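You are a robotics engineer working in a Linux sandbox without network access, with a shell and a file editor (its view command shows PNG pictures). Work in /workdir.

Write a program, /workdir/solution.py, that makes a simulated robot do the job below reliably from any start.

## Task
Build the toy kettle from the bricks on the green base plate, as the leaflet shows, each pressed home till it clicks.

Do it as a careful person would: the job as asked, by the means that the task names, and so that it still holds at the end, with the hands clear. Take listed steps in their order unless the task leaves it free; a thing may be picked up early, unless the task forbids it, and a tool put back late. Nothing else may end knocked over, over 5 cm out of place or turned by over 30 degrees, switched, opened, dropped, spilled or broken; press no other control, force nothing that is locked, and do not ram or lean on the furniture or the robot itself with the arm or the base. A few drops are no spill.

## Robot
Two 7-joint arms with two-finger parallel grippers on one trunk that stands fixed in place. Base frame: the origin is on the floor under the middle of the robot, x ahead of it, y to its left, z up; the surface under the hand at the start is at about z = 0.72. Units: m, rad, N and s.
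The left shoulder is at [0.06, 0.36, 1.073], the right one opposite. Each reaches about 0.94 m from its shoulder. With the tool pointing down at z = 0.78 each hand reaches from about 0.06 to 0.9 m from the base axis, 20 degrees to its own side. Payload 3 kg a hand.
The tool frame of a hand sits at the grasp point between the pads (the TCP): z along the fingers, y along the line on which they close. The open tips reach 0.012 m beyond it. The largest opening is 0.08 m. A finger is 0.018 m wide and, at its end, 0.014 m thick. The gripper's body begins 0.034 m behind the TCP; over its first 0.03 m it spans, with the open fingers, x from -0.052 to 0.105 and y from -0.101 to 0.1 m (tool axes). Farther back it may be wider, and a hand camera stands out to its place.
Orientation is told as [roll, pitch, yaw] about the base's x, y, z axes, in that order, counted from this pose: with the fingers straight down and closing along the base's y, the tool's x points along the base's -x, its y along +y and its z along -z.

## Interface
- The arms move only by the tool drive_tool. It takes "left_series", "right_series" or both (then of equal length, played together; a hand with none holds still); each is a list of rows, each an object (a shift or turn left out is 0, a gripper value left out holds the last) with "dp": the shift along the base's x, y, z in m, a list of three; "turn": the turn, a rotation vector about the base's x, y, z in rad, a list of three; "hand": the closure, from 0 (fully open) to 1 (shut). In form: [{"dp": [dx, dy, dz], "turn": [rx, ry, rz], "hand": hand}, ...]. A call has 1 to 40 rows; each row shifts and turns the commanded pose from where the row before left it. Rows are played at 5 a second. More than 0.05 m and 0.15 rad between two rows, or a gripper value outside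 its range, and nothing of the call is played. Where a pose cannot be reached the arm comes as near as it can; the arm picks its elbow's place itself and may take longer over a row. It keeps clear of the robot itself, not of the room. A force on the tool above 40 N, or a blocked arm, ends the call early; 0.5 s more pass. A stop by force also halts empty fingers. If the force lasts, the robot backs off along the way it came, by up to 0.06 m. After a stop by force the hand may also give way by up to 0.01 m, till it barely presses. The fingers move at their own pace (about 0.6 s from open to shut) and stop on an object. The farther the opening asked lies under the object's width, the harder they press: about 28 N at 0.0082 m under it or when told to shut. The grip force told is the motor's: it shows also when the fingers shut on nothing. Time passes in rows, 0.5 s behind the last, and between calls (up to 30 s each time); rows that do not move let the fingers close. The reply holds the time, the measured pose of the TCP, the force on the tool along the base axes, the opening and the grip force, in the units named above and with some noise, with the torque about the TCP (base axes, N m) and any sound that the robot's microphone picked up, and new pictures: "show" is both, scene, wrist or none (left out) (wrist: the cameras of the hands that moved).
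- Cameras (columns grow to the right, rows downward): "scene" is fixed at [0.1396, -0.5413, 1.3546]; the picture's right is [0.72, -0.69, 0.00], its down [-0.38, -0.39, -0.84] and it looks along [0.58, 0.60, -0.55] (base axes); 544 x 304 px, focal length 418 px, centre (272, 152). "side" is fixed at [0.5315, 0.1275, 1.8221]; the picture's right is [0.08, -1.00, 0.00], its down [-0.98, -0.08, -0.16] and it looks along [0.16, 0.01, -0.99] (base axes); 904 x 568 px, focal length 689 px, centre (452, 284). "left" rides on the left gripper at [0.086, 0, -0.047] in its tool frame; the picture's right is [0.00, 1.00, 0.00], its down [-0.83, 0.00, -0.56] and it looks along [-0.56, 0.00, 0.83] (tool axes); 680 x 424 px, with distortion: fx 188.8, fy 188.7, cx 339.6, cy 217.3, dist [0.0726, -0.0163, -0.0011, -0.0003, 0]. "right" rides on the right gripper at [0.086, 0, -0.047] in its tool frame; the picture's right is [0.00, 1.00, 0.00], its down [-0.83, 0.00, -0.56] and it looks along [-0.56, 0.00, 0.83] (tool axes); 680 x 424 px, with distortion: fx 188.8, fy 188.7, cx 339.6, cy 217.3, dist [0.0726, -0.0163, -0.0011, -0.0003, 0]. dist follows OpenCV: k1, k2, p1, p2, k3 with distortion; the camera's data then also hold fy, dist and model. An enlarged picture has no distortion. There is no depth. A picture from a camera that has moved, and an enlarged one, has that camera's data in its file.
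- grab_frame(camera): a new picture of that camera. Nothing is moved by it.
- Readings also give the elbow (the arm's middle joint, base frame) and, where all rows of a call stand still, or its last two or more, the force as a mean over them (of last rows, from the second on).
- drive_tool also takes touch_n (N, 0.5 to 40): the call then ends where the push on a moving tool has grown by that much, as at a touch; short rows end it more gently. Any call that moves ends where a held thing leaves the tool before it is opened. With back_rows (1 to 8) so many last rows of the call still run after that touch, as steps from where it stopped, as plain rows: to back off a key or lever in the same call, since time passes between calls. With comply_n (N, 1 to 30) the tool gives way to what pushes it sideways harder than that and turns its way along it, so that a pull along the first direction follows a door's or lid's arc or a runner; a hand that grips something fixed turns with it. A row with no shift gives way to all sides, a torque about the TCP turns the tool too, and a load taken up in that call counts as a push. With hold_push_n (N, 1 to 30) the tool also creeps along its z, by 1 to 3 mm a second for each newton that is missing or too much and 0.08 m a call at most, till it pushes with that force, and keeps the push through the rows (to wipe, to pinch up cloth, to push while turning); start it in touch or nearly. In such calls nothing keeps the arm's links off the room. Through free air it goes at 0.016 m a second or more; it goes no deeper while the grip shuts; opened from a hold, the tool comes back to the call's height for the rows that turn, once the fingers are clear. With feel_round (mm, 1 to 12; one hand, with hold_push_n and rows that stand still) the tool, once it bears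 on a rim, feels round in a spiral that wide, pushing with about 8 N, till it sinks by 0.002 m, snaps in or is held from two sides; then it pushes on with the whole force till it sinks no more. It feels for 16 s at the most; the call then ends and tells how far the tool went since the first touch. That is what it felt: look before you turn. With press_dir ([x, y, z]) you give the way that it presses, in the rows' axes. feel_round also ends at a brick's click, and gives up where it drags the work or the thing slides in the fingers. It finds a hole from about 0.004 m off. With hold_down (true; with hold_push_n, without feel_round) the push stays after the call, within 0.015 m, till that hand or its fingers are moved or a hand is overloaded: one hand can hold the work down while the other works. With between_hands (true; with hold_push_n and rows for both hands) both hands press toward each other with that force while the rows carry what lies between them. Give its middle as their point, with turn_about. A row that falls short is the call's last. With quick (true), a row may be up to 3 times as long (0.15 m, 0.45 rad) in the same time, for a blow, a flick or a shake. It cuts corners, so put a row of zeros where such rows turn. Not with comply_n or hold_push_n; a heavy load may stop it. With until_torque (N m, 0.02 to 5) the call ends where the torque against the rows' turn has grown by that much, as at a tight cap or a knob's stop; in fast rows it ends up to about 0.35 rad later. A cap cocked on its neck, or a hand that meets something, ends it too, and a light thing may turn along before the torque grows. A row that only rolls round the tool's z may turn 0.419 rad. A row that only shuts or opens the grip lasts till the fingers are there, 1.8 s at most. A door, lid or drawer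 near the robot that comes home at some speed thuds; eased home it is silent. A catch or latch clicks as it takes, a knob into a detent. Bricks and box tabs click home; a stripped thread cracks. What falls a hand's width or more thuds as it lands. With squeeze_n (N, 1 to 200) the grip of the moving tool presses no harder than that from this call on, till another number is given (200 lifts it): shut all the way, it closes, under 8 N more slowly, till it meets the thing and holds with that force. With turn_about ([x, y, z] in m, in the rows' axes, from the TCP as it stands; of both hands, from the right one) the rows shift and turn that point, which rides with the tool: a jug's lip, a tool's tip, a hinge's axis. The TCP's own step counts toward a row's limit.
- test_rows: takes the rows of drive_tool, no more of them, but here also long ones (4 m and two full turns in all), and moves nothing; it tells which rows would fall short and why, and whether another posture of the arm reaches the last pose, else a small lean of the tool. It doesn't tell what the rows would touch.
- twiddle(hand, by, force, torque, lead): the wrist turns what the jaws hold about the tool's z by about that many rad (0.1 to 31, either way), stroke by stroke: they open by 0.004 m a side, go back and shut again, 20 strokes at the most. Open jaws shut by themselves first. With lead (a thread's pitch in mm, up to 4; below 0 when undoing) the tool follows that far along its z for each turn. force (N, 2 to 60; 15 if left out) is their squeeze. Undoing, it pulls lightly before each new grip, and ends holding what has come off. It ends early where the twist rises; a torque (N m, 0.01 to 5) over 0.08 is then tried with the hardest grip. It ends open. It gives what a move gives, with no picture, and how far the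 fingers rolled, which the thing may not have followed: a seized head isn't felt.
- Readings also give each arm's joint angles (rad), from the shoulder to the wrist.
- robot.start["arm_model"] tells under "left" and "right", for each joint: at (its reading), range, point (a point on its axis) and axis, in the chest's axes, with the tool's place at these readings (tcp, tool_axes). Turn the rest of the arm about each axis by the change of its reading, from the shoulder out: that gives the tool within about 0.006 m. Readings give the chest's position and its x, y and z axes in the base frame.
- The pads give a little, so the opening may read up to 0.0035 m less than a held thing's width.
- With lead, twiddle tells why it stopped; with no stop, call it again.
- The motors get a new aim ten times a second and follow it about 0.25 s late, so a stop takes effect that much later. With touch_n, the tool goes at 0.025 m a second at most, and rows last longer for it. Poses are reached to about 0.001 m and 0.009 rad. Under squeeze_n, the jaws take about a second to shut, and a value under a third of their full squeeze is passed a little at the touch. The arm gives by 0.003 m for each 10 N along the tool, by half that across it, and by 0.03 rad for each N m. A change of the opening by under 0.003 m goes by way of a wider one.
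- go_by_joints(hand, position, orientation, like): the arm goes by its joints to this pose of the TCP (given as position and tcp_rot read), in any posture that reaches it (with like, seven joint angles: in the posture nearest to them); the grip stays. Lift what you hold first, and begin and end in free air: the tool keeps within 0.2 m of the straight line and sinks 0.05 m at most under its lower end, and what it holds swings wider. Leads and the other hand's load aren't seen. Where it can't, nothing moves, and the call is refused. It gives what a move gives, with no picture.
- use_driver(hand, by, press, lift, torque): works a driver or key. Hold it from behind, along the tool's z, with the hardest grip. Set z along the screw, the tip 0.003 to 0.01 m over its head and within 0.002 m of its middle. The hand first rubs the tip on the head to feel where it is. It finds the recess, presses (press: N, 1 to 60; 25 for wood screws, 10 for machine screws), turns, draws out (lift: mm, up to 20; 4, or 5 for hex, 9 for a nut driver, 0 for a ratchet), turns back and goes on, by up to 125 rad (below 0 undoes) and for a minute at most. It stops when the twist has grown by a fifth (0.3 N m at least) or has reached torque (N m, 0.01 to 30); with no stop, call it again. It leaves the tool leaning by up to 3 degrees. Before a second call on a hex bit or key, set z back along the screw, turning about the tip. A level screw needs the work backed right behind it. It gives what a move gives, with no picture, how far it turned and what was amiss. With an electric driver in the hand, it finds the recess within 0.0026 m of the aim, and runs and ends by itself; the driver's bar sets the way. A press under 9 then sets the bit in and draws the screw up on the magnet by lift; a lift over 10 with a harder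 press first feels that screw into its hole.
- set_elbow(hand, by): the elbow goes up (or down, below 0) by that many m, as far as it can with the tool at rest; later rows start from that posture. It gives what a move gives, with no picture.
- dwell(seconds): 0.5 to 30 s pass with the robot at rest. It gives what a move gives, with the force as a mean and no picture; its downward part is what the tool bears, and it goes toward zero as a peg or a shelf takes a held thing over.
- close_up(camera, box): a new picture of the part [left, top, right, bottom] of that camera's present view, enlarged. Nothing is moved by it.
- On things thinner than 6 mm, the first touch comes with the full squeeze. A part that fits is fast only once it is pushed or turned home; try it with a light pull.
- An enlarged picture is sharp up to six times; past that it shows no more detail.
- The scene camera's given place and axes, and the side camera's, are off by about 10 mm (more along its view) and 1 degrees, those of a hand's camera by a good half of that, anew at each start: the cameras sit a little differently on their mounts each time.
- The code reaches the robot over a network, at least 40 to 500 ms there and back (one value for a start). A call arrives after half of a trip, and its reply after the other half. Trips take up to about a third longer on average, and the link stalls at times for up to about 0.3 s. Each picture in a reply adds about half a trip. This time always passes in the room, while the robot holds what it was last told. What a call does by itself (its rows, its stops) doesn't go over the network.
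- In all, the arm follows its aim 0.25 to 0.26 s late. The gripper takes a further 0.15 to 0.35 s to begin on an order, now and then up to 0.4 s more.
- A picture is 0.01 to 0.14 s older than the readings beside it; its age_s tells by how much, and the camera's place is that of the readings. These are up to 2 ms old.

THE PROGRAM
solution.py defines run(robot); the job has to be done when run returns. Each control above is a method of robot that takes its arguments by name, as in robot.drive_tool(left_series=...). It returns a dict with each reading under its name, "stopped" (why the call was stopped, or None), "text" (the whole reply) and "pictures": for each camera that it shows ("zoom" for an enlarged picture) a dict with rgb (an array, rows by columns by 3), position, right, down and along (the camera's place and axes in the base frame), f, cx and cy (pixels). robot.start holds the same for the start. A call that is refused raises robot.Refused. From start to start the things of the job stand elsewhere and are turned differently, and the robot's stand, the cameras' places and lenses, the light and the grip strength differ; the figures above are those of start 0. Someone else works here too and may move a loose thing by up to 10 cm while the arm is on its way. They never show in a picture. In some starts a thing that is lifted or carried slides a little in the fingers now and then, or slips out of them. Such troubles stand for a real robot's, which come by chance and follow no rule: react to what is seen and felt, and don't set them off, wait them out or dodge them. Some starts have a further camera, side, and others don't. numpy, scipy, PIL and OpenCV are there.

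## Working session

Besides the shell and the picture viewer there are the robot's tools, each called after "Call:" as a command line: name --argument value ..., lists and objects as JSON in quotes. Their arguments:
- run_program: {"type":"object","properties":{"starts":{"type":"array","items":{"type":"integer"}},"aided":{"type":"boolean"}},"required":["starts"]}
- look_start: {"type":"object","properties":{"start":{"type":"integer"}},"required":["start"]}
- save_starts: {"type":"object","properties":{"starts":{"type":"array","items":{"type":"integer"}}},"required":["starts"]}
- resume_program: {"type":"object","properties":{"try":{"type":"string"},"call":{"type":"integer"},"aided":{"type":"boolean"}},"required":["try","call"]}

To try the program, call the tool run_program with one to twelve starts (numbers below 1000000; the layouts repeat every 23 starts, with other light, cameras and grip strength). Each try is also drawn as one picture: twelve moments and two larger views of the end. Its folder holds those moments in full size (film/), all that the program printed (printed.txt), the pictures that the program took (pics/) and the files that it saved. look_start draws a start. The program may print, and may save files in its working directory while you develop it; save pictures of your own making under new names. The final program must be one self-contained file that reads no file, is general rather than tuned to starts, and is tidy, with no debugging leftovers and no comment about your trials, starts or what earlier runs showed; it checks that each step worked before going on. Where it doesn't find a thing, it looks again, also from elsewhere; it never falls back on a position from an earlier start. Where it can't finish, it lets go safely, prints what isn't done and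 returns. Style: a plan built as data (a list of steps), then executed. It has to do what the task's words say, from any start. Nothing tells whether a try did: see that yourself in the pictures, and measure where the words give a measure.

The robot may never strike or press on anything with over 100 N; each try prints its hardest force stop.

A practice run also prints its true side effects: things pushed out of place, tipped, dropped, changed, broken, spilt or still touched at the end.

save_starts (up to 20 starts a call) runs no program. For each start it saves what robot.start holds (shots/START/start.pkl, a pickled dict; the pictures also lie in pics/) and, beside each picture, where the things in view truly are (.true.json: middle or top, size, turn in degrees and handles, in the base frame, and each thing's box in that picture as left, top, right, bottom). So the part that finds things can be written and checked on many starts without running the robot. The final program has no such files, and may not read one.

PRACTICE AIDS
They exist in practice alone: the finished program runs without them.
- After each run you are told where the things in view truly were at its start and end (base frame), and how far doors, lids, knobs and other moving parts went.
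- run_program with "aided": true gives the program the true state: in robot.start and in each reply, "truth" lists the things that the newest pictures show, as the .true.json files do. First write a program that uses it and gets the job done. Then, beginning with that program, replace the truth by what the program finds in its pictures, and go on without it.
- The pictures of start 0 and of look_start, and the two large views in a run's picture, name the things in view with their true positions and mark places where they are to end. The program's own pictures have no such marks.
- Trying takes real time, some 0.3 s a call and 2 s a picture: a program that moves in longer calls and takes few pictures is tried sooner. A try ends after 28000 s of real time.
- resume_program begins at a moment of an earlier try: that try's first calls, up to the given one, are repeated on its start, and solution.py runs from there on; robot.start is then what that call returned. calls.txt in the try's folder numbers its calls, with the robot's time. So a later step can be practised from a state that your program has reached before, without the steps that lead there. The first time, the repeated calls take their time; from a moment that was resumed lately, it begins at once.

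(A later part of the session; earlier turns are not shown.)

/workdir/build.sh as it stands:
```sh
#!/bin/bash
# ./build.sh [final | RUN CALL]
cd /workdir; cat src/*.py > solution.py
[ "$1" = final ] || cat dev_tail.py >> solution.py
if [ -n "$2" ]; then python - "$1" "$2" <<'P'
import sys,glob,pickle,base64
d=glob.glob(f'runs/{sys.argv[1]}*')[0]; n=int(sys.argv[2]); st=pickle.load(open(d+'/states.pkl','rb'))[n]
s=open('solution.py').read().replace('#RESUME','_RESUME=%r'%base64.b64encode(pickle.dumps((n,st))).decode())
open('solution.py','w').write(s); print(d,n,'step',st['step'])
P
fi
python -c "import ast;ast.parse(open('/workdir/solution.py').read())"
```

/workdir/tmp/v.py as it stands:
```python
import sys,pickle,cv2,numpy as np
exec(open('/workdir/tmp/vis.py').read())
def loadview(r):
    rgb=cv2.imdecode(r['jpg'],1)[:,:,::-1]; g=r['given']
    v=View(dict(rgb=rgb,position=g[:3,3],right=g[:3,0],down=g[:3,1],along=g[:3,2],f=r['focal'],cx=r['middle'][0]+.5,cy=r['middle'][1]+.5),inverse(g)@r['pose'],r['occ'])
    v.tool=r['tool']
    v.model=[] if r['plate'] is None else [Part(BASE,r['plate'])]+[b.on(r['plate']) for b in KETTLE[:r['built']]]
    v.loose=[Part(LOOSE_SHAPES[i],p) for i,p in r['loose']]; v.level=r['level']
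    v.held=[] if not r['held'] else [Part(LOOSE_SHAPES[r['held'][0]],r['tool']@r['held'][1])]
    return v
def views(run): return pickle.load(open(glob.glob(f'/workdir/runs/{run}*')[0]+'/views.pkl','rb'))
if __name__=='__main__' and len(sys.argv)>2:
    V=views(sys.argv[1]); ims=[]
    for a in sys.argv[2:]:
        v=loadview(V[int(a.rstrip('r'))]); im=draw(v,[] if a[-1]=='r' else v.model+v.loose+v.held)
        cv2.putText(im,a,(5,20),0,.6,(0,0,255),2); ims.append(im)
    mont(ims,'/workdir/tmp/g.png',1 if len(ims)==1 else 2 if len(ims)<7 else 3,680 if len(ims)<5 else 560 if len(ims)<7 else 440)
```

```bash
cd /workdir; for s in 48 49 51; do tail -1 runs/025_start$s/log.txt; done; sed -i 's#runs/$1\*/log.txt#$(ls -d runs/*$1* | tail -1)/log.txt#' L; sed -i "s#glob.glob(f'/workdir/runs/{run}\*')\[0\]#sorted(glob.glob(f'/workdir/runs/*{run}*'))[-1]#" tmp/v.py; sed -i "s#glob.glob(f'runs/{sys.argv\[1\]}\*')\[0\]#sorted(glob.glob(f'runs/*{sys.argv[1]}*'))[-1]#" build.sh; for s in 48 49 51; do echo == $s; W=150 ./L 025_start$s | grep -E "PRINT"; done
```

```text
 466.6 #273 END real 632 cpu 70
1202.1 #623 END real 1464 cpu 123
1184.5 #665 END real 1459 cpu 138
== 48
#147 PRINT seat red two-by-six brick False 3.2
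#153 PRINT seat red two-by-six brick False 3.27
#157 PRINT stands red two-by-six brick 0.96 [-0.12 0.12 3.22]
#162 PRINT home red two-by-six brick False 0.53
#165 PRINT stands red two-by-six brick 0.96 [-0.4 0.1 0.42]
#178 PRINT seat red two-by-eight brick False 3.68
#184 PRINT seat red two-by-eight brick False 3.65
#188 PRINT stands red two-by-eight brick 0.9 [-0.5 0.23 3.61]
#192 PRINT home red two-by-eight brick True 2.83
#195 PRINT stands red two-by-eight brick 0.89 [-0.28 0.44 3.02]
#195 PRINT Setback while trying to set the red two-by-eight brick at column 2: the red two-by-eight brick does not go home
#211 PRINT Setback while trying to set the red two-by-eight brick at column 2: the model cannot be made out
#223 PRINT Setback while trying to set the red two-by-eight brick at column 2: the model cannot be made out
#235 PRINT Setback while trying to set the red two-by-eight brick at column 2: the model cannot be made out
#247 PRINT Setback while trying to set the red two-by-eight brick at column 2: the model cannot be made out
#259 PRINT Setback while trying to set the red two-by-eight brick at column 2: the model cannot be made out
#273 PRINT Not done: set the red two-by-eight brick at column 2; set the white two-by-two brick at column 4; set the red sloped brick at column 2; set
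== 49
#194 PRINT seat red two-by-six brick False 3.34
#199 PRINT seat red two-by-six brick False 3.31
#203 PRINT stands red two-by-six brick 0.79 [-0.31 0.25 3.34]
#208 PRINT home red two-by-six brick False 0.57
#211 PRINT stands red two-by-six brick 0.8 [-0.45 0.3 0.66]
#224 PRINT seat red two-by-eight brick False 3.7
#230 PRINT seat red two-by-eight brick False 3.81
#234 PRINT stands red two-by-eight brick 0.75 [-0.61 0.68 3.95]
#238 PRINT home red two-by-eight brick True 0.17
#241 PRINT stands red two-by-eight brick 0.72 [-0.31 0.1 0.13]
#253 PRINT seat white two-by-two brick True 0.19
#257 PRINT stands white two-by-two brick 0.86 [-0.43 0.23 0.89]
#271 PRINT seat red sloped brick True -0.03
#275 PRINT stands red sloped brick 0.66 [-0.39 0.46 0.72]
#290 PRINT seat red sloped brick True -0.03
#294 PRINT stands red sloped brick 0.78 [-0.27 0.37 0.67]
#306 PRINT seat yellow two-by-two plate True 0.23
#310 PRINT stands yellow two-by-two plate 0.76 [-0.58 0.43 0.79]
#324 PRINT seat red sloped brick True 0.06
#328 PRINT stands red sloped brick 0.56 [0.11 -0.27 -0.64]
#342 PRINT seat blue one-by-two brick True -0.37
#346 PRINT stands blue one-by-two brick 0.82 [0.05 -0.04 0.18]
#352 PRINT Setback while trying to set the blue one-by-two brick at column 6: the part slipped out of the fingers
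#374 PRINT seat blue one-by-two brick True -0.29
#378 PRINT stands blue one-by-two brick 0.74 [0.09 -0.05 -0.08]
#392 PRINT seat yellow two-by-two plate False -1.55
#396 PRINT stands yellow two-by-two plate 0.69 [0.12 -0.12 0.07]
#408 PRINT seat blue arch brick True 0.05
#412 PRINT stands blue arch brick 0.85 [0.11 -0.19 -0.51]
#443 PRINT Setback while trying to slide the model back to where the plate lay: the base plate is nowhere to be seen
#491 PRINT Setback while trying to slide the model back to where the plate lay: the base plate is nowhere to be seen
#517 PRINT Setback while trying to slide the model back to where the plate lay: the base plate is nowhere to be seen
#543 PRINT Setback while trying to slide the model back to where the plate lay: the base plate is nowhere to be seen
#569 PRINT Setback while trying to slide the model back to where the plate lay: the base plate is nowhere to be seen
#595 PRINT Setback while trying to slide the model back to where the plate lay: the base plate is nowhere to be seen
#623 PRINT Not done: slide the model back to where the plate lay; take the hands away
== 51
#67 PRINT Setback while trying to bring the parts and the plate within reach: the part slipped out of the fingers
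#107 PRINT Setback while trying to bring the parts and the plate within reach: the white two-by-two brick is not where it was
#210 PRINT seat red two-by-six brick False 2.84
#214 PRINT stands red two-by-six brick 0.91 [-0.01 0.26 3.22]
#219 PRINT home red two-by-six brick True -0.52
#222 PRINT stands red two-by-six brick 0.92 [-0.05 0.14 0.13]
#235 PRINT seat red two-by-eight brick False 3.08
#239 PRINT stands red two-by-eight brick 0.92 [-0.11 0.24 3.23]
#245 PRINT home red two-by-eight brick False -0.42
#248 PRINT stands red two-by-eight brick 0.87 [-0.4 0.24 0.36]
#260 PRINT seat white two-by-two brick True 0.1
#264 PRINT stands white two-by-two brick 0.93 [-0.3 0.12 0.11]
#278 PRINT seat red sloped brick True -0.17
#282 PRINT stands red sloped brick 0.73 [-0.22 0.39 0.77]
#309 PRINT seat red sloped brick True 0.12
#315 PRINT stands red sloped brick 0.72 [-0.17 0.33 0.58]
#327 PRINT seat yellow two-by-two plate True -0.05
#331 PRINT stands yellow two-by-two plate 0.85 [-0.34 0.29 0.47]
#345 PRINT seat red sloped brick True -0.16
#349 PRINT stands red sloped brick 0.81 [-0.11 0.18 -0.06]
#365 PRINT seat blue one-by-two brick True -0.08
#369 PRINT stands blue one-by-two brick 0.92 [-0.1 -0.06 0.24]
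#383 PRINT seat blue one-by-two brick True -0.2
#387 PRINT stands blue one-by-two brick 0.94 [-0.16 0.04 -0.05]
#399 PRINT seat yellow two-by-two plate True -0.51
#403 PRINT stands yellow two-by-two plate 0.91 [-0.12 -0.17 -0.19]
#416 PRINT seat blue arch brick True 0.05
#420 PRINT stands blue arch brick 0.87 [-0.41 0.01 -0.05]
#457 PRINT Setback while trying to slide the model back to where the plate lay: the model cannot be made out
#502 PRINT Setback while trying to slide the model back to where the plate lay: the base plate is nowhere to be seen
#533 PRINT Setback while trying to slide the model back to where the plate lay: the model cannot be made out
#568 PRINT Setback while trying to slide the model back to where the plate lay: the model cannot be made out
#599 PRINT Setback while trying to slide the model back to where the plate lay: the model cannot be made out
#631 PRINT Setback while trying to slide the model back to where the plate lay: the model cannot be made out
#665 PRINT Not done: slide the model back to where the plate lay; take the hands away
```

View /workdir/runs/025_start49/film.png

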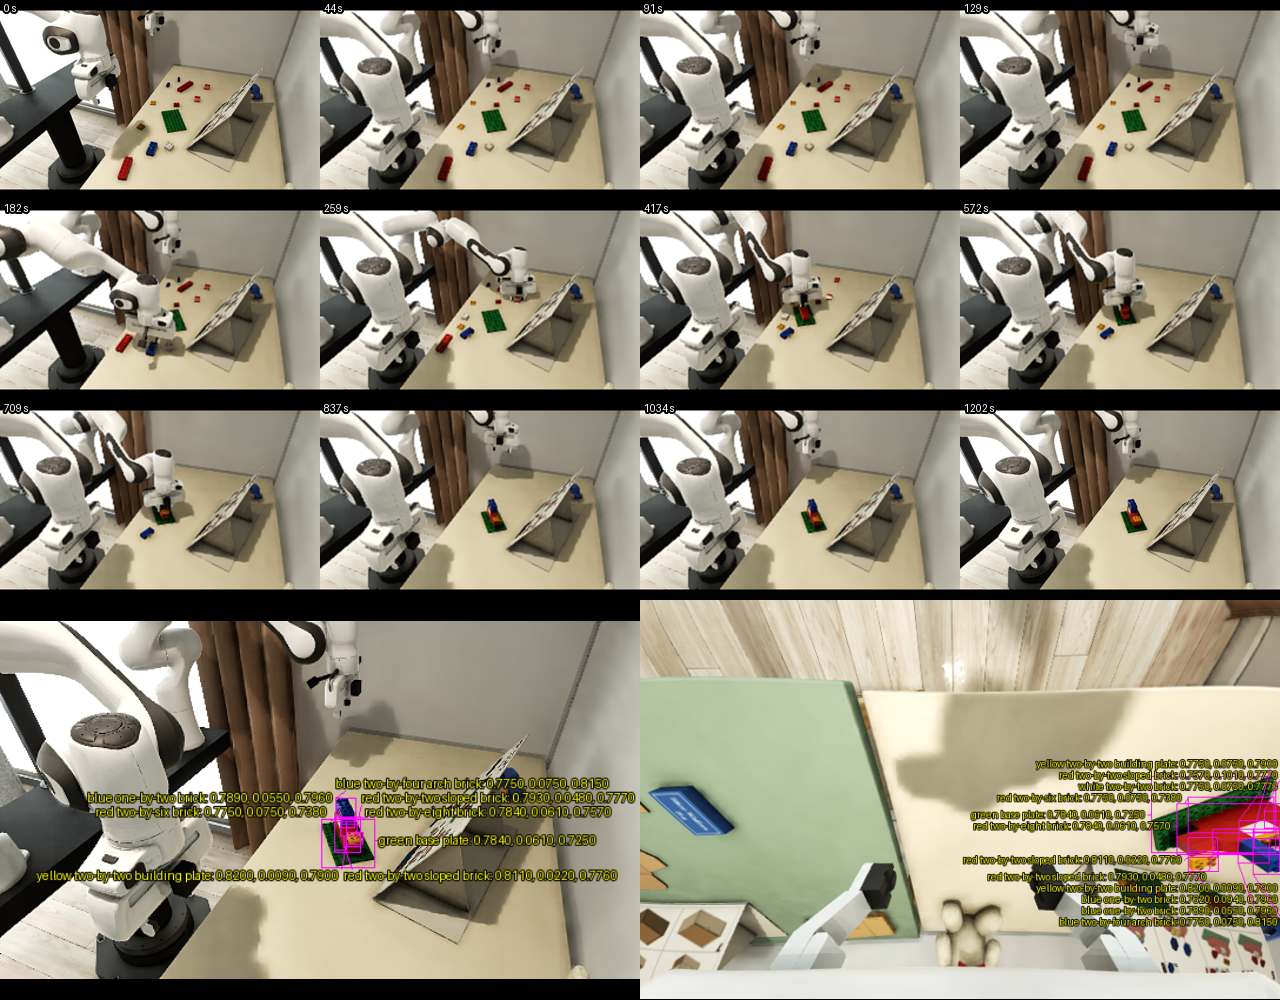

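```bash
cd /workdir && W=190 ./L 025_start48 140 200 | grep -v -E "fit |measure_model|-> *$"; echo; W=190 ./L 025_start49 347 362;  W=190 ./L 025_start51 60 72
```

```text
#140 . l 17 [742.8 88.7 772.] err [2.13 -0.78 -1.3] [-0.11 -0.23 0.14] F [0.1, -0.1, -0.8] o30.8 rel [0.84 2.2 26.91] rot [0.23 -0.11 0.14]
#140 aim_at_studs <red two-by-six c1>
#141 look left v54 f328
#141 -> [740.79 71.66 719.77] -89.3
#141 -> rel [1.58 2.52 26.98] rot [0.14 -0.04 0.08] held [-2.55 0.22 18.85] [0.09 0.07 0.03]
#142 . l 3 [740.9 91.6 755.9] err [0.59 1.37 0.68] [0.07 -0.14 0.08] F [0.1, 0.2, -0.2] o30.8 rel [-1.38 0.65 10.88] rot [0.14 0.07 0.08]
#142 aim_at_studs <red two-by-six c1>
#143 look left v55 f348
#143 -> [740.52 71.71 719.77] -89.3
#143 -> rel [-1.58 0.83 11.] rot [0.05 0.13 0.07] held [-2.3 0.14 18.73] [0.18 0.13 0.05]
#144 . l 3 [740.9 90.3 750.4] err [0.79 0.25 -0.2] [0.02 -0.05 0.07] F [-0.3, -0.5, -0.6] o30.8 rel [-0.25 0.81 5.5] rot [0.05 0.02 0.07]
#145 . l 29 [738.5 91.2 748.1] err [1.49 -0.08 10.11] [-0.03 -0.22 0.12] F [0.7, -0.5, 15.6] o30.8 rel [-1.16 -1.52 3.2] rot [0.22 -0.04 0.12]
#146 . l 4 [738.5 91.2 748.1] err [2.17 -0.35 12.56] [-0.15 -0.22 0.01] F [-3.0, 0.1, 22.0] o30.8 rel [-1.12 -1.52 3.21] rot [0.22 -0.15 0.01]
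#147 . l 4 [738.3 90.7 748.1] err [-0.2 -0.5 0.] [-0.04 0.01 -0.22] F [0.0, 0.1, 2.2] o30.8 rel [-0.66 -1.81 3.2] rot [-0.01 -0.04 -0.22]
#147 PRINT seat red two-by-six brick False 3.2
#148 . l 3 [740. 90.1 753.] err [-0.11 0.05 -1.1] [0.02 0.29 -0.45] F [-0.5, -0.5, 0.2] o30.8 rel [-0.06 -0.22 8.1] rot [-0.29 0.02 -0.45]
#148 model_hangs <red two-by-six c1>
#149 look left v56 f346
#149 -> True rel [-0.12 -0.23 8.17] rot [-0.37 0.01 -0.46] held [-2.24 0.13 18.66] [0.25 0.12 0.06]
#150 . l 3 [740.1 88.9 750.9] err [0. -1.09 0.37] [0.01 -0.03 0.05] F [0.3, -0.4, -0.9] o30.8 rel [1.08 0. 6.07] rot [0.03 0.01 0.05]
#151 . l 11 [738.3 90.8 748.1] err [1.3 -0.42 10.18] [-0.05 -0.44 0.05] F [0.3, 1.8, 15.5] o30.8 rel [-0.82 -1.64 3.27] rot [0.44 -0.05 0.05]
#152 . l 4 [738.3 90.8 748.1] err [2. -0.69 12.68] [-0.05 -0.44 0.05] F [-1.5, 2.7, 18.5] o30.8 rel [-0.82 -1.64 3.27] rot [0.44 -0.05 0.05]
#153 . l 4 [737.6 91.1 748.5] err [-0.7 0.3 0.4] [0.01 0.02 0.05] F [0.1, -0.3, -0.3] o30.8 rel [-1.14 -2.49 3.67] rot [-0.02 0.01 0.05]
#153 PRINT seat red two-by-six brick False 3.27
#153 -> False 
#154 . l 2 [737.6 91.1 748.5] err [-0.7 0.3 0.4] [0.01 0.02 -0.06] F [0.8, 0.1, 1.1] o40.9 
#155 . l 4 [736.6 91.1 804.7] err [-1.7 0.3 1.6] [0.01 -0.03 -0.06] F [-0.6, 0.5, 0.4] o40.9 
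#156 . l 3 [739.6 87.2 801.1] err [-0.73 -0.51 0.53] [-0.11 -0.23 0.12] F [-0.2, 0.6, -0.1] o40.9 
#157 look left v57 f426
#157 -> [738.12 73.14 719.77] -89.3
#157 PRINT stands red two-by-six brick 0.96 [-0.12 0.12 3.22]
#157 press_home <red two-by-six c1>
#158 . l 3 [737. 90.3 773.1] err [-0.94 1.16 -0.87] [-0. 0.23 0.08] F [0.6, -0.2, -0.3] o0.0 
#159 . l 3 [737.2 89. 766.8] err [-0.74 -0.14 -0.17] [-0. 0.23 0.13] F [0.4, -0.1, 1.1] o0.0 
#160 . l 16 [738.4 88.5 762.5] err [6.19 -2.93 18.08] [-0.39 -1.09 -0.38] F [0.6, -1.2, 28.6] o0.0 
#161 . l 5 [738.2 88.5 762.5] err [7.29 -3.45 22.75] [-0.39 -1.32 -0.38] F [3.2, -1.4, 35.1] o0.0 
#162 . l 7 [737.7 89.2 762.8] err [-0.5 0.7 0.3] [-0.06 -0.17 -0.27] F [-0.8, 0.3, 2.1] o0.0 
#162 PRINT home red two-by-six brick False 0.53
#163 . l 3 [737.9 88.3 773.6] err [-0.3 -0.2 -0.9] [-0.06 -0.12 -0.27] F [-0.6, -0.1, -0.6] o0.0 
#163 -> True 
#164 . l 3 [738. 89.9 799.6] err [0.06 0.76 -0.97] [-0.06 -0.12 -0.27] F [0.7, 1.0, -0.1] o0.0 
#165 look left v58 f428
#165 -> [738. 73.34 719.77] -89.3
#165 PRINT stands red two-by-six brick 0.96 [-0.4 0.1 0.42]
#165 SNAP 165 step 5
#165 build <red two-by-eig c1>
#165 SNAP 165 step 5
#165 take left <red two-by-eig [755.69 314.05 719.71] 72.3 q0.86> <grip c0.0 [16. -0. 15.4] sw[0. -0. 0.] y180 o42>
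#166 . l 9 [760.7 331.9 787.4] err [0.15 2.61 -2.71] [0. 0. 0.09] F [-0.3, 0.4, 0.7] o41.0 
#166 inspect left .. 0.0350
#167 look left v59 f337
#167 -> [<red two-by-eig [755.55 313.76 719.65] 72.3 q0.94> <red sloped bri [739.64 201.17 719.76] 119.5 q0.81> <blue one-by-tw [643.67 349.61 719.73] 30.1 q0.82>] 
#168 . l 3 [762.3 328.7 762.8] err [1.88 -0.3 0.23] [0. 0. 0.12] F [-0.7, 0.4, -0.1] o41.0 
#169 . l 7 {'touch_n': 5.0} [760.2 327.3 736.8] err [-0.22 -1.7 1.63] [0. 0. 0.12] F [1.5, 0.2, 0.1] o41.0 
#170 . l 2 [760.3 327.2 736.7] err [-0.12 -1.8 1.53] [0. 0. 0.12] F [-0.5, -0.8, -0.1] o31.2 
#170 seat <red two-by-eig c1>
#171 . l 15 [737.2 84.9 792.4] err [-0.61 -2.69 1.9] [-0. 0.17 -0.07] F [0.7, 0.5, 0.6] o31.2 rel [2.68 -0.72 30.1] rot [-0.17 0. -0.07]
#171 aim_at_studs <red two-by-eig c1>
#172 look left v60 f294
#172 -> [737.94 73.58 719.77] -89.2
#172 -> rel [3.73 -0.56 30.26] rot [-0.18 0.02 -0.31] held [-15.05 0.11 16.76] [0.01 0.02 0.18]
#173 . l 3 [737. 87.7 773.5] err [-0.58 -0.94 1.17] [0.02 -0.16 0.2] F [-0.9, 0.6, -0.8] o31.2 rel [0.92 -0.49 11.37] rot [0.16 0.02 0.2]
#173 aim_at_studs <red two-by-eig c1>
#174 look left v61 f309
#174 -> [737.8 73.2 719.77] -89.2
#174 -> rel [0.32 -0.34 11.46] rot [0.15 0.08 0.19] held [-14.83 0.11 16.67] [0.02 0.08 0.23]
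#175 . l 3 [737. 87.6 768.6] err [-0.43 -0.45 0.88] [0.08 -0.1 0.19] F [0.0, 0.2, 0.5] o31.2 rel [0.42 -0.36 6.56] rot [0.1 0.08 0.19]
#176 . l 29 [737.9 89.8 765.8] err [3.57 0.51 10.69] [-0.14 -0.79 -0.1] F [1.0, -0.7, 17.0] o31.2 rel [-1.7 0.7 3.82] rot [0.79 -0.15 -0.1]
#177 . l 3 [737.9 89.8 765.7] err [4.03 0.33 12.26] [-0.14 -0.79 -0.1] F [0.6, 0.1, 19.0] o31.2 rel [-1.7 0.7 3.72] rot [0.79 -0.15 -0.1]
#178 . l 4 [737.8 91.1 765.5] err [-0.1 1.3 -0.2] [-0.15 -0.1 -0.1] F [0.4, 1.0, 1.8] o31.2 rel [-3. 0.42 3.52] rot [0.1 -0.15 -0.1]
#178 PRINT seat red two-by-eight brick False 3.68
#179 . l 3 [737.2 88.9 771.1] err [-0.23 0.85 -0.12] [0.08 -0.1 -0.21] F [0.4, 0.5, -0.4] o31.2 rel [-0.88 -0.24 9.06] rot [0.1 0.08 -0.21]
#179 model_hangs <red two-by-eig c1>
#180 look left v62 f316
#180 -> True rel [-0.97 -0.24 9.13] rot [0.09 0.09 -0.21] held [-14.73 0.11 16.6] [0.02 0.09 0.23]
#181 . l 3 [737. 88.3 766.6] err [-0.42 0.35 -1.05] [0.09 0.03 -0.21] F [0.6, 0.6, -1.5] o31.2 rel [-0.38 -0.48 4.63] rot [-0.03 0.09 -0.21]
#182 . l 11 [737.3 88.2 765.7] err [2.97 -1. 10.66] [-0.08 -0.55 -0.21] F [0.7, -2.9, 12.8] o31.2 rel [-0.22 -0.02 3.78] rot [0.55 -0.08 -0.21]
#183 . l 5 [737.2 88.3 765.6] err [3.98 -1.34 14.56] [-0.19 -0.78 -0.21] F [1.0, -0.8, 20.4] o31.2 rel [-0.29 -0.05 3.71] rot [0.78 -0.2 -0.21]
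#184 . l 4 [737.6 89.3 766.2] err [0.4 1. 0.6] [0.09 0.03 -0.21] F [-0.5, -0.1, -1.8] o31.2 rel [-1.37 0.13 4.23] rot [-0.03 0.09 -0.21]
#184 PRINT seat red two-by-eight brick False 3.65
#184 -> False 
#185 . l 2 [738.4 88.7 766.4] err [1.2 0.4 0.8] [0.09 0.03 -0.21] F [-0.3, 0.8, -0.4] o41.1 
#186 . l 4 [737.2 89.3 822.1] err [0. 1. 1.5] [0.09 0.03 -0.21] F [0.1, 0.4, 0.3] o41.1 
#187 . l 3 [737.3 90.2 816.2] err [-0.29 1. 0.43] [0. 0. 0.02] F [0.1, -0.4, -0.1] o41.1 
#188 look left v63 f395
#188 -> [739.3 74.33 719.77] -89.4
#188 PRINT stands red two-by-eight brick 0.9 [-0.5 0.23 3.61]
#188 press_home <red two-by-eig c1>
#189 . l 3 [737.7 88.8 794.1] err [-1.43 -1.53 0.93] [0. 0. 0.2] F [0.5, 0.3, -0.2] o0.1 
#190 . l 3 [739.5 89.6 785.7] err [0.37 -0.73 -0.47] [0. 0. 0.2] F [-0.5, -0.7, 0.2] o0.1 
#191 . l 16 [740. 90.8 784.] err [6.6 -1.81 20.38] [-0.39 -1.04 0.2] F [-0.9, -1.1, 32.5] o0.1 heard: click
#192 . l 6 [741.2 91.7 784.2] err [1.2 0.9 0.2] [-0.11 -0.12 0.2] F [0.7, -0.2, 1.9] o0.1 
#192 PRINT home red two-by-eight brick True 2.83
#193 . l 3 [740.9 91.3 794.8] err [0.9 0.5 -1.2] [0. 0. 0.2] F [0.6, 0.1, 0.3] o0.1 
#193 -> True 
#194 . l 3 [739.3 90.6 814.1] err [0.17 0.27 -1.67] [0. 0. -0.32] F [0.6, -0.9, -0.1] o0.1 
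#195 look left v64 f390
#195 -> [740.69 75.34 719.77] -89.4
#195 PRINT stands red two-by-eight brick 0.89 [-0.28 0.44 3.02]
#195 PRINT Setback while trying to set the red two-by-eight brick at column 2: the red two-by-eight brick does not go home
#195 recover
#196 . l 2 [739.2 90.6 815.3] err [0.07 0.27 -0.47] [0. 0. -0.32] F [-0.1, -0.6, -0.6] o10.3 
#197 . l 4 [741.5 91.8 870.9] err [2.37 1.47 0.13] [0. 0. -0.32] F [0.1, -0.3, -0.7] o10.3 
#197 refind_model
#198 . l 10 [703.1 106.9 876.6] err [0.23 -0.22 0.53] [0.1 -0.23 0.12] F [-0.3, 0.1, -0.5] o10.3 
#199 look left v65 f369
#199 sight_plate
#200 . l 8 [681.3 298.4 970.6] err [1.3 -1.6 0.83] [-0.23 0.29 -0.23] F [0.3, 0.5, -0.1] o80.1 

#347 . l 13 [690.1 463.2 796.9] err [-0.09 1.1 1.92] [0.18 0.18 0.1] F [0.6, 0.4, 0.1] o40.7 
#347 inspect left .. 0.0350
#348 look left v123 f671
#348 -> [<blue one-by-tw [690.81 462.36 719.56] 18.1 q0.90>] 
#349 . l 3 [691.2 462.1 768.5] err [0.39 -0.26 1.07] [-0.06 -0.2 0.06] F [-0.2, 0.5, -0.1] o40.7 
#350 . l 7 {'touch_n': 5.0} [690.4 461.2 739.] err [-0.41 -1.16 -1.03] [-0.07 -0.14 0.] F [-0.5, -0.2, 1.6] o40.7 
#351 . l 2 [690.4 461.3 739.1] err [-0.41 -1.06 -0.93] [-0.06 -0.2 0.] F [-1.1, 0.0, 0.3] o30.7 
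#351 seat <blue one-by-tw c5>
#352 . l 21 [711.1 213. 821.6] err [-10.47 126.57 -28.9] [-0.01 0.16 25.18] F [-0.4, -1.3, 0.4] o0.0 rel [-107.82 63.33 18.5] rot [-0.14 0.09 25.18] stopped in row 15 (left hand): the held t
#352 PRINT Setback while trying to set the blue one-by-two brick at column 6: the part slipped out of the fingers
#352 recover
#353 . l 2 [711. 214.1 822.2] err [-0.1 1.1 0.6] [0.1 -0.06 0.11] F [0.4, 0.1, -1.0] o9.8 
#354 . l 4 [710.5 213.8 877.9] err [-0.6 0.8 1.3] [0.1 -0.06 0.11] F [0.8, 0.5, 1.1] o9.8 
#354 refind_model
#355 . l 5 [678.2 125.9 876.1] err [-0.15 -0.04 -0.04] [0. 0. 0.12] F [0.0, 0.6, -0.3] o9.8 
#356 look left v124 f378
#357 look left v125 f505
#357 measure_model []
#357 -> [716.27 94.52 719.63] -55.5
#357 -> [0. 0. 0.] 
#357 SNAP 357 step 12
#357 build <blue one-by-tw c5>
#358 . l 8 [679. 300.8 971.5] err [-1. 0.8 1.87] [0.17 -0.11 0.] F [0.0, 0.1, 0.2] o79.6 
#359 look left v126 f302
#359 inspect left .. 0.0300
#360 look left v127 f1143
#360 -> [<blue one-by-tw [705.74 313.06 719.61] 169.0 q0.81>] 
#360 SNAP 360 step 12
#360 take left <blue one-by-tw [705.74 313.06 719.61] 169.0 q0.81> <grip c0.0 [0. 0. 20.4] sw[0. -0. 0.] y180 o42>
#361 . l 7 [706.5 312.9 792.5] err [0.76 -0.16 -2.51] [-0.11 0.02 -0.03] F [0.4, -0.2, -0.4] o41.9 
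#361 inspect left .. 0.0350
#362 look left v128 f650
#362 -> [<blue one-by-tw [705.78 313.04 719.53] 168.9 q0.85>] 
#60 look right v32 f292
#60 inspect right .. 0.0000
#61 look right v33 f1129
#61 -> [<white two-by-t [820.98 -144.05 720.31] 12.3 q0.70>] 
#61 SNAP 61 step 3
#61 SNAP 61 step 3
#61 take right <red two-by-six [670.68 -203.95 720.32] 123.8 q0.82> <grip c0.0 [0. 0. 15.4] sw[0. -0. 0.] y0 o42>
#62 . r 21 [671.7 -202.4 790.] err [1.02 1.55 -0.72] [0.17 0.26 0.14] F [0.2, -0.3, 0.1] o42.3 
#62 inspect right .. 0.0350
#63 look right v34 f357
#63 -> [<red two-by-six [670.33 -204.26 720.35] 124.0 q0.89>] 
#64 . r 3 [669.8 -203.8 761.3] err [-0.53 0.46 -1.82] [-0.03 -0.16 0.01] F [-1.1, 0.1, 0.6] o42.3 
#65 . r 7 {'touch_n': 5.0} [670.8 -204.9 737.5] err [0.47 -0.64 1.78] [-0.03 -0.16 0.01] F [-1.4, 0.1, -0.5] o42.3 
#66 . r 2 [670.7 -205. 737.4] err [0.37 -0.74 1.68] [-0.03 -0.16 0.01] F [0.0, -0.4, 0.1] o30.8 
#66 lay right [639. -150. 720.32] 112.5
#67 . r 8 [637.5 -152.3 772.8] err [-1.82 -1.54 1.4] [0.11 -0.26 -0.03] F [0.7, -0.5, 0.4] o0.0 stopped in row 8 (right hand): the held thing left the tool
#67 PRINT Setback while trying to bring the parts and the plate within reach: the part slipped out of the fingers
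#67 recover
#68 . r 2 [637.4 -152.3 772.8] err [-0.1 0. 0.] [0. 0. 0.] F [-0.6, 0.1, -0.4] o10.0 
#69 . r 4 [639.5 -150.8 825.8] err [2. 1.5 -2.] [0. 0. 0.] F [0.2, 0.0, -1.0] o10.0 
#69 refind_model
#70 . r 19 [658.6 -390.2 939.5] err [-1.4 -0.2 -0.82] [0.11 -0.23 -0.11] F [0.4, 0.3, 0.0] o10.0 
#71 . l 10 [778.2 128.5 874.9] err [-1.65 -0.1 -2.] [-0.06 -0.25 0.01] F [-0.1, -0.3, -0.5] o79.7 
#72 look left v35 f371
```

```bash
cd /workdir && for s in 024 025_start48 025_start49 025_start51; do echo == $s; W=400 ./L $s | grep -E "heard|PRINT (seat|home)" | sed -E 's/\. l ([0-9]+) .*F (\[[^]]*\]).*heard/rows \1 F \2 heard/; s/PRINT //' | tr '\n' ';' | sed 's/two-by-two//g; s/ brick//g'; echo; done; cat runs/025_start49/calls.txt | sed -n 200,212p | cut -c1-250; ls runs/025_start49
```

```text
== 024
#163 seat red two-by-six False 2.8;#170 rows 4 F [3.0, -2.6, 30.7] heard: click;#171 home red two-by-six True 0.08;#187 seat red two-by-eight False 3.1;#196 home red two-by-eight False -0.12;#212 seat white  False 4.4;#216 rows 29 F [2.8, 0.2, 11.2] heard: click, click;#218 seat white  True -0.0;#237 seat red sloped False 0.38;#253 rows 29 F [3.3, -1.2, 10.7] heard: click;#255 seat red sloped True 0.2;#269 rows 29 F [1.8, 0.3, 10.1] heard: click;#271 seat yellow  plate True 0.0;#290 seat red sloped False 0.61;#306 rows 29 F [2.2, 1.2, 11.6] heard: click, click;#308 seat blue one-by-two True -0.01;#326 seat blue one-by-two False 6.1;#332 seat blue one-by-two False 6.5;#336 rows 29 F [1.9, 0.0, 11.1] heard: click;#338 seat blue one-by-two True 0.01;#352 rows 29 F [0.0, -0.6, 10.8] heard: click, click;#354 seat yellow  plate True 0.34;#368 rows 29 F [2.4, -0.3, 11.5] heard: click;#370 seat blue arch True 0.1;
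== 025_start48
#147 seat red two-by-six False 3.2;#153 seat red two-by-six False 3.27;#162 home red two-by-six False 0.53;#178 seat red two-by-eight False 3.68;#184 seat red two-by-eight False 3.65;#191 rows 16 F [-0.9, -1.1, 32.5] heard: click;#192 home red two-by-eight True 2.83;
== 025_start49
#194 seat red two-by-six False 3.34;#199 seat red two-by-six False 3.31;#208 home red two-by-six False 0.57;#224 seat red two-by-eight False 3.7;#230 seat red two-by-eight False 3.81;#237 rows 16 F [1.1, 0.1, 29.5] heard: click, click;#238 home red two-by-eight True 0.17;#252 rows 29 F [1.9, 0.0, 11.1] heard: click;#253 seat white  True 0.19;#270 rows 29 F [1.7, 0.7, 8.1] heard: click;#271 seat red sloped True -0.03;#289 rows 6 F [1.8, -1.5, 18.5] heard: click;#290 seat red sloped True -0.03;#305 rows 29 F [1.8, 0.4, 12.0] heard: click;#306 seat yellow  plate True 0.23;#323 rows 29 F [2.3, 0.2, 10.3] heard: click;#324 seat red sloped True 0.06;#341 rows 29 F [2.1, -0.6, 8.4] heard: click;#342 seat blue one-by-two True -0.37;#373 rows 29 F [2.2, -0.3, 11.7] heard: click;#374 seat blue one-by-two True -0.29;#392 seat yellow  plate False -1.55;#407 rows 29 F [3.1, 1.2, 11.5] heard: click;#408 seat blue arch True 0.05;
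== 025_start51
#210 seat red two-by-six False 2.84;#218 rows 4 F [-0.7, -0.1, 32.3] heard: click;#219 home red two-by-six True -0.52;#235 seat red two-by-eight False 3.08;#245 home red two-by-eight False -0.42;#259 rows 29 F [1.3, -0.4, 13.7] heard: click, click;#260 seat white  True 0.1;#277 rows 29 F [2.0, 0.1, 11.0] heard: click;#278 seat red sloped True -0.17;#308 rows 29 F [1.8, 1.1, 11.4] heard: click;#309 seat red sloped True 0.12;#326 rows 29 F [1.8, 0.7, 11.6] heard: click;#327 seat yellow  plate True -0.05;#344 rows 29 F [3.2, -1.6, 10.8] heard: click;#345 seat red sloped True -0.16;#364 rows 29 F [-3.0, 2.1, 14.0] heard: click;#365 seat blue one-by-two True -0.08;#382 rows 29 F [-2.7, 2.8, 10.8] heard: click;#383 seat blue one-by-two True -0.2;#398 rows 29 F [2.6, 0.1, 9.3] heard: click;#399 seat yellow  plate True -0.51;#415 rows 6 F [2.1, -0.2, 17.7] heard: click;#416 seat blue arch True 0.05;
200 351.3 s drive_tool
201 352.8 s drive_tool
202 354.1 s drive_tool
203 354.4 s close_up
204 356.3 s drive_tool
205 357.6 s drive_tool
206 361.5 s drive_tool
207 363.1 s drive_tool
208 365.0 s drive_tool
209 366.4 s drive_tool
210 367.7 s drive_tool
211 367.9 s close_up
212 371.2 s drive_tool
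calls.txt
film
film.png
log.txt
pics
printed.txt
solution.py
states.pkl
views.pkl
```

```bash
cd /workdir; W=200 ./L 025_start49 384 396 | grep -v -E "measure_model|-> *$"; echo; W=200 ./L 025_start51 241 246 | grep "\. l";  W=200 ./L 024 233 237 | grep "\. l"; W=200 ./L 024 286 290 | grep "\. l"; W=200 ./L 024 191 196 | grep "\. l"; W=200 ./L 025_start49 205 208 | grep "\. l"
```

```text
#384 . l 13 [747.9 48.6 845.7] err [0.22 0.54 0.3] [-0.25 -0.04 -0.22] F [0.7, 1.1, -0.5] o30.4 rel [-0.26 0.43 47.73] rot [-0.12 -0.23 -0.22]
#384 aim_at_studs <yellow two-by- c8>
#385 look left v133 f524
#385 fit yellow two q0.92 [-5.38 8.01 1.44]
#385 fit yellow two q0.92 [-3.87 5.81 3.12]
#385 fit yellow two q0.92 [-1.76 2.72 -0.7]
#385 fit yellow two q0.92 [-0.08 0.3 0.4]
#385 -> [715.12 95.12 719.63] -55.3
#385 -> rel [0.9 0.53 42.88] rot [-0.12 2.16 -0.18] held [-7.92 0.1 19.22] [0.01 2.39 -0.01]
#386 . l 4 [747. 50.1 813.1] err [0.51 0.51 0.4] [0.47 -0.01 0.18] F [-0.1, -0.3, 0.7] o30.4 rel [-0.25 0.83 10.54] rot [0.27 0.38 0.18]
#386 aim_at_studs <yellow two-by- c8>
#387 look left v134 f687
#387 fit yellow two q0.90 [-0.07 0.12 0.05]
#387 fit yellow two q0.91 [-0.49 0.72 0.45]
#387 -> [715.13 95.27 719.63] -55.3
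#387 -> rel [-0.28 0.73 10.59] rot [0.26 0.39 0.16] held [-7.78 0.11 19.16] [0.03 2.4 -0.]
#388 . l 3 [747.5 49.6 808.4] err [0.92 -0.02 0.25] [-0.08 -0.1 0.09] F [0.0, -0.6, -0.7] o30.4 rel [0.58 0.77 5.97] rot [0.03 -0.12 0.09]
#389 . l 29 [745.7 50.1 801.2] err [2.16 -0.89 5.66] [-0.16 -0.49 0.16] F [1.9, 0.7, 9.1] o30.4 rel [-0.76 -0.32 -1.19] rot [0.32 -0.41 0.16]
#390 . l 6 [745. 50.8 800.9] err [3.12 -0.94 11.42] [-0.33 -0.54 0.1] F [2.7, 0.5, 17.5] o30.4 rel [-1.68 -0.52 -1.46] rot [0.26 -0.58 0.1]
#391 . l 3 [745. 50.7 800.9] err [3.5 -1.21 12.81] [-0.33 -0.54 0.1] F [0.3, 1.3, 19.9] o30.4 rel [-1.6 -0.58 -1.46] rot [0.26 -0.58 0.1]
#392 . l 4 [745. 49.8 801.2] err [0. -0.9 0.3] [0.04 -0.08 0.1] F [-0.3, 0.5, 0.0] o30.4 rel [-1.04 -1.15 -1.25] rot [0.09 -0.01 0.1]
#392 PRINT seat yellow two-by-two plate False -1.55
#392 -> True 
#393 . l 2 [745. 49.9 801.2] err [0. -0.8 0.3] [-0.05 -0.14 0.15] F [-0.2, -0.4, -1.0] o40.6 
#394 . l 4 [745.6 50.7 856.3] err [0.6 0. 0.4] [-0.05 -0.14 0.15] F [-0.5, 0.1, -0.2] o40.6 
#395 . l 3 [748.2 48.5 851.9] err [0.64 0.11 -0.43] [-0.27 0.09 0.15] F [-0.7, 0.0, 0.8] o40.6 
#396 look left v135 f292
#396 -> [713.65 94.99 719.63] -55.3
#396 PRINT stands yellow two-by-two plate 0.69 [0.12 -0.12 0.07]
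#396 SNAP 396 step 14
#396 build <blue arch bric c2>
#396 SNAP 396 step 14
#396 take left <blue arch bric [700.34 -73.25 719.58] 67.3 q0.90> <grip c0.0 [0. 0. 15.4] sw[0. -0. 0.] y0 o42>

#241 . l 3 [760.7 136.6 787.3] err [0.96 0.29 0.58] [0.22 0.13 0.2] F [-0.2, 0.1, 0.7] o0.0 
#242 . l 16 [759.5 134.9 783.9] err [5.63 -3.29 19.74] [-0.44 -1.12 0.09] F [-0.3, -2.0, 30.1] o0.0 
#243 . l 5 [759.5 134.8 781.3] err [6.72 -3.74 20.97] [-0.3 -1.34 0.14] F [1.9, -1.4, 30.5] o0.0 
#244 . l 4 [759.4 134.8 781.3] err [7.66 -4.07 24.58] [-0.41 -1.47 0.14] F [2.2, -1.6, 36.6] o0.0 
#245 . l 7 [760.9 133.4 781.7] err [1.5 -1.4 0.4] [-0.15 -0.24 0.2] F [-0.7, 0.5, 4.8] o0.0 
#246 . l 3 [759.6 134.2 792.8] err [0.2 -0.6 -0.5] [-0.28 -0.14 0.2] F [0.3, -0.7, 0.4] o0.0 
#233 . l 3 [752.5 143.2 786.2] err [-0.45 -0.56 0.18] [0.02 -0.25 0.06] F [-0.3, 0.0, 0.1] o31.3 rel [0.44 -0.29 5.88] rot [-0.25 -0.06 0.06]
#234 . l 29 [752.8 145.4 780.7] err [3.03 0.64 7.29] [-0.07 -0.12 0.06] F [1.2, -0.9, 11.6] o31.3 rel [2.63 -0.26 0.38] rot [-0.13 0.06 0.06]
#235 . l 5 [752.7 145.4 780.7] err [4.27 0.23 11.96] [0.02 -0.25 0.06] F [2.8, 1.5, 19.4] o31.3 rel [2.65 -0.19 0.38] rot [-0.25 -0.06 0.06]
#236 . l 4 [753. 145.5 780.8] err [0.3 0.1 0.1] [0.08 0.14 -0.06] F [0.8, 0.3, 1.4] o31.3 rel [2.79 -0.37 0.48] rot [0.15 -0.06 -0.06]
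#286 . l 3 [740.4 53.2 786.4] err [-0.07 0.53 0.01] [-0.04 0.18 0.02] F [-0.1, 1.1, -0.2] o31.1 rel [1.61 0.64 5.71] rot [0.18 0.06 0.02]
#287 . l 29 [740.3 53.4 781.3] err [2.86 -0.65 7.52] [-0.23 -0.43 0.15] F [2.6, 0.8, 10.2] o31.1 rel [1.76 0.58 0.61] rot [-0.45 0.18 0.15]
#288 . l 5 [740. 53.4 781.3] err [4.05 -1.32 12.97] [-0.13 -0.56 0.04] F [3.9, -1.4, 20.9] o31.1 rel [1.76 0.85 0.61] rot [-0.57 0.06 0.04]
#289 . l 4 [739.9 53.6 781.3] err [-0.1 0.2 0.] [-0.08 -0.1 0.03] F [-0.7, 0.1, 1.1] o31.1 rel [1.94 1.1 0.61] rot [-0.11 0.06 0.03]
#191 . l 3 [747. 111.4 793.6] err [-0.07 -0.05 0.18] [-0.01 -0.09 0.18] F [-0.5, 0.2, 0.0] o0.2 
#192 . l 3 [747.9 112.2 786.4] err [0.83 0.75 -0.02] [-0.01 -0.09 0.18] F [-0.3, -0.7, -0.5] o0.2 
#193 . l 16 [746.8 111.3 784.] err [5.53 -2.25 20.14] [-0.33 -1.14 0.19] F [-0.3, -0.5, 32.1] o0.2 
#194 . l 4 [746.6 111.2 781.4] err [6.09 -2.63 20.26] [-0.27 -1.15 0.19] F [1.9, 0.0, 32.2] o0.2 
#195 . l 4 [746.6 111.2 781.3] err [6.85 -2.9 22.82] [-0.27 -1.15 0.19] F [2.0, -0.7, 36.7] o0.2 
#196 . l 7 [747. 111.4 781.6] err [0.4 0.2 0.3] [-0.01 -0.09 0.18] F [-0.7, -0.3, 2.6] o0.2 
#205 . l 3 [712.5 101.3 766.7] err [-0.29 -0.15 -0.13] [0. 0. -0.09] F [0.9, 0.2, 0.3] o0.0 
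#206 . l 16 [712.8 100.9 762.4] err [5.75 -2.82 18.13] [-0.21 -0.95 -0.09] F [2.7, -2.0, 30.5] o0.0 
#207 . l 4 [712.8 101. 762.4] err [6.75 -3.12 21.74] [-0.21 -0.95 -0.09] F [1.9, -1.5, 36.5] o0.0 
#208 . l 6 [713.2 100.9 762.6] err [0.4 -0.1 0.2] [0.06 -0.1 -0.09] F [-1.1, 0.5, 3.3] o0.0 
```

```bash
cd /workdir && W=120 ./L 025_start48 195 212 | grep -E "look|refind|sight|->"; W=120 ./L 025_start49 412 445 | grep -E "look|refind|sight|->|slide"; W=120 ./L 025_start51 420 460 | grep -E "look|refind|sight|->|slide"; python tmp/v.py 025_start48 65 66 67 68
```

```text
#195 look left v64 f390
#195 -> [740.69 75.34 719.77] -89.4
#197 refind_model
#199 look left v65 f369
#199 sight_plate
#201 look left v66 f290
#201 -> <green base pla [738.67 78. 724.05] -89.1 q0.63> 
#203 look left v67 f369
#203 sight_plate
#205 look left v68 f288
#205 -> <green base pla [738.46 78.39 724.43] -89.0 q0.65> 
#207 -> 0.06
#209 look left v69 f368
#209 sight_plate
#211 look left v70 f291
#211 -> <green base pla [738.36 78.53 724.03] -89.0 q0.64> 
#211 refind_model
#412 look left v139 f444
#412 -> [711.89 95.8 719.63] -55.4
#412 slide_plate [784.18 62.67 719.63] -57.8
#414 look left v140 f636
#414 -> [711.79 95.68 719.63] -55.4
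#418 refind_model
#420 look left v141 f375
#420 sight_plate
#422 look left v142 f301
#425 look right v143 f299
#428 look left v144 f229
#431 look right v145 f229
#434 look left v146 f300
#437 look right v147 f298
#440 look left v148 f228
#443 look right v149 f221
#443 PRINT Setback while trying to slide the model back to where the plate lay: the base plate is nowhere to be seen
#443 refind_model
#420 look left v129 f435
#420 -> [756.24 117.63 720.32] -82.6
#420 slide_plate [817.58 97.35 720.32] -86.3
#422 look left v130 f652
#422 -> [756.28 117.66 720.32] -82.6
#426 refind_model
#428 look left v131 f369
#428 sight_plate
#430 look left v132 f292
#433 look right v133 f292
#436 look left v134 f234
#436 -> <green base pla [818.5 93.35 718.22] -82.8 q0.56> 
#438 look left v135 f366
#438 sight_plate
#440 look left v136 f292
#443 look right v137 f289
#446 look left v138 f234
#446 -> <green base pla [818.46 94.06 718.97] -82.8 q0.58> 
#448 look left v139 f363
#448 sight_plate
#451 look left v140 f292
#454 look right v141 f298
#457 look left v142 f235
#457 -> <green base pla [818.42 96.54 717.55] -82.7 q0.56> 
#457 PRINT Setback while trying to slide the model back to where the plate lay: the model cannot be made out
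#457 refind_model
#459 look left v143 f364
#459 sight_plate
```

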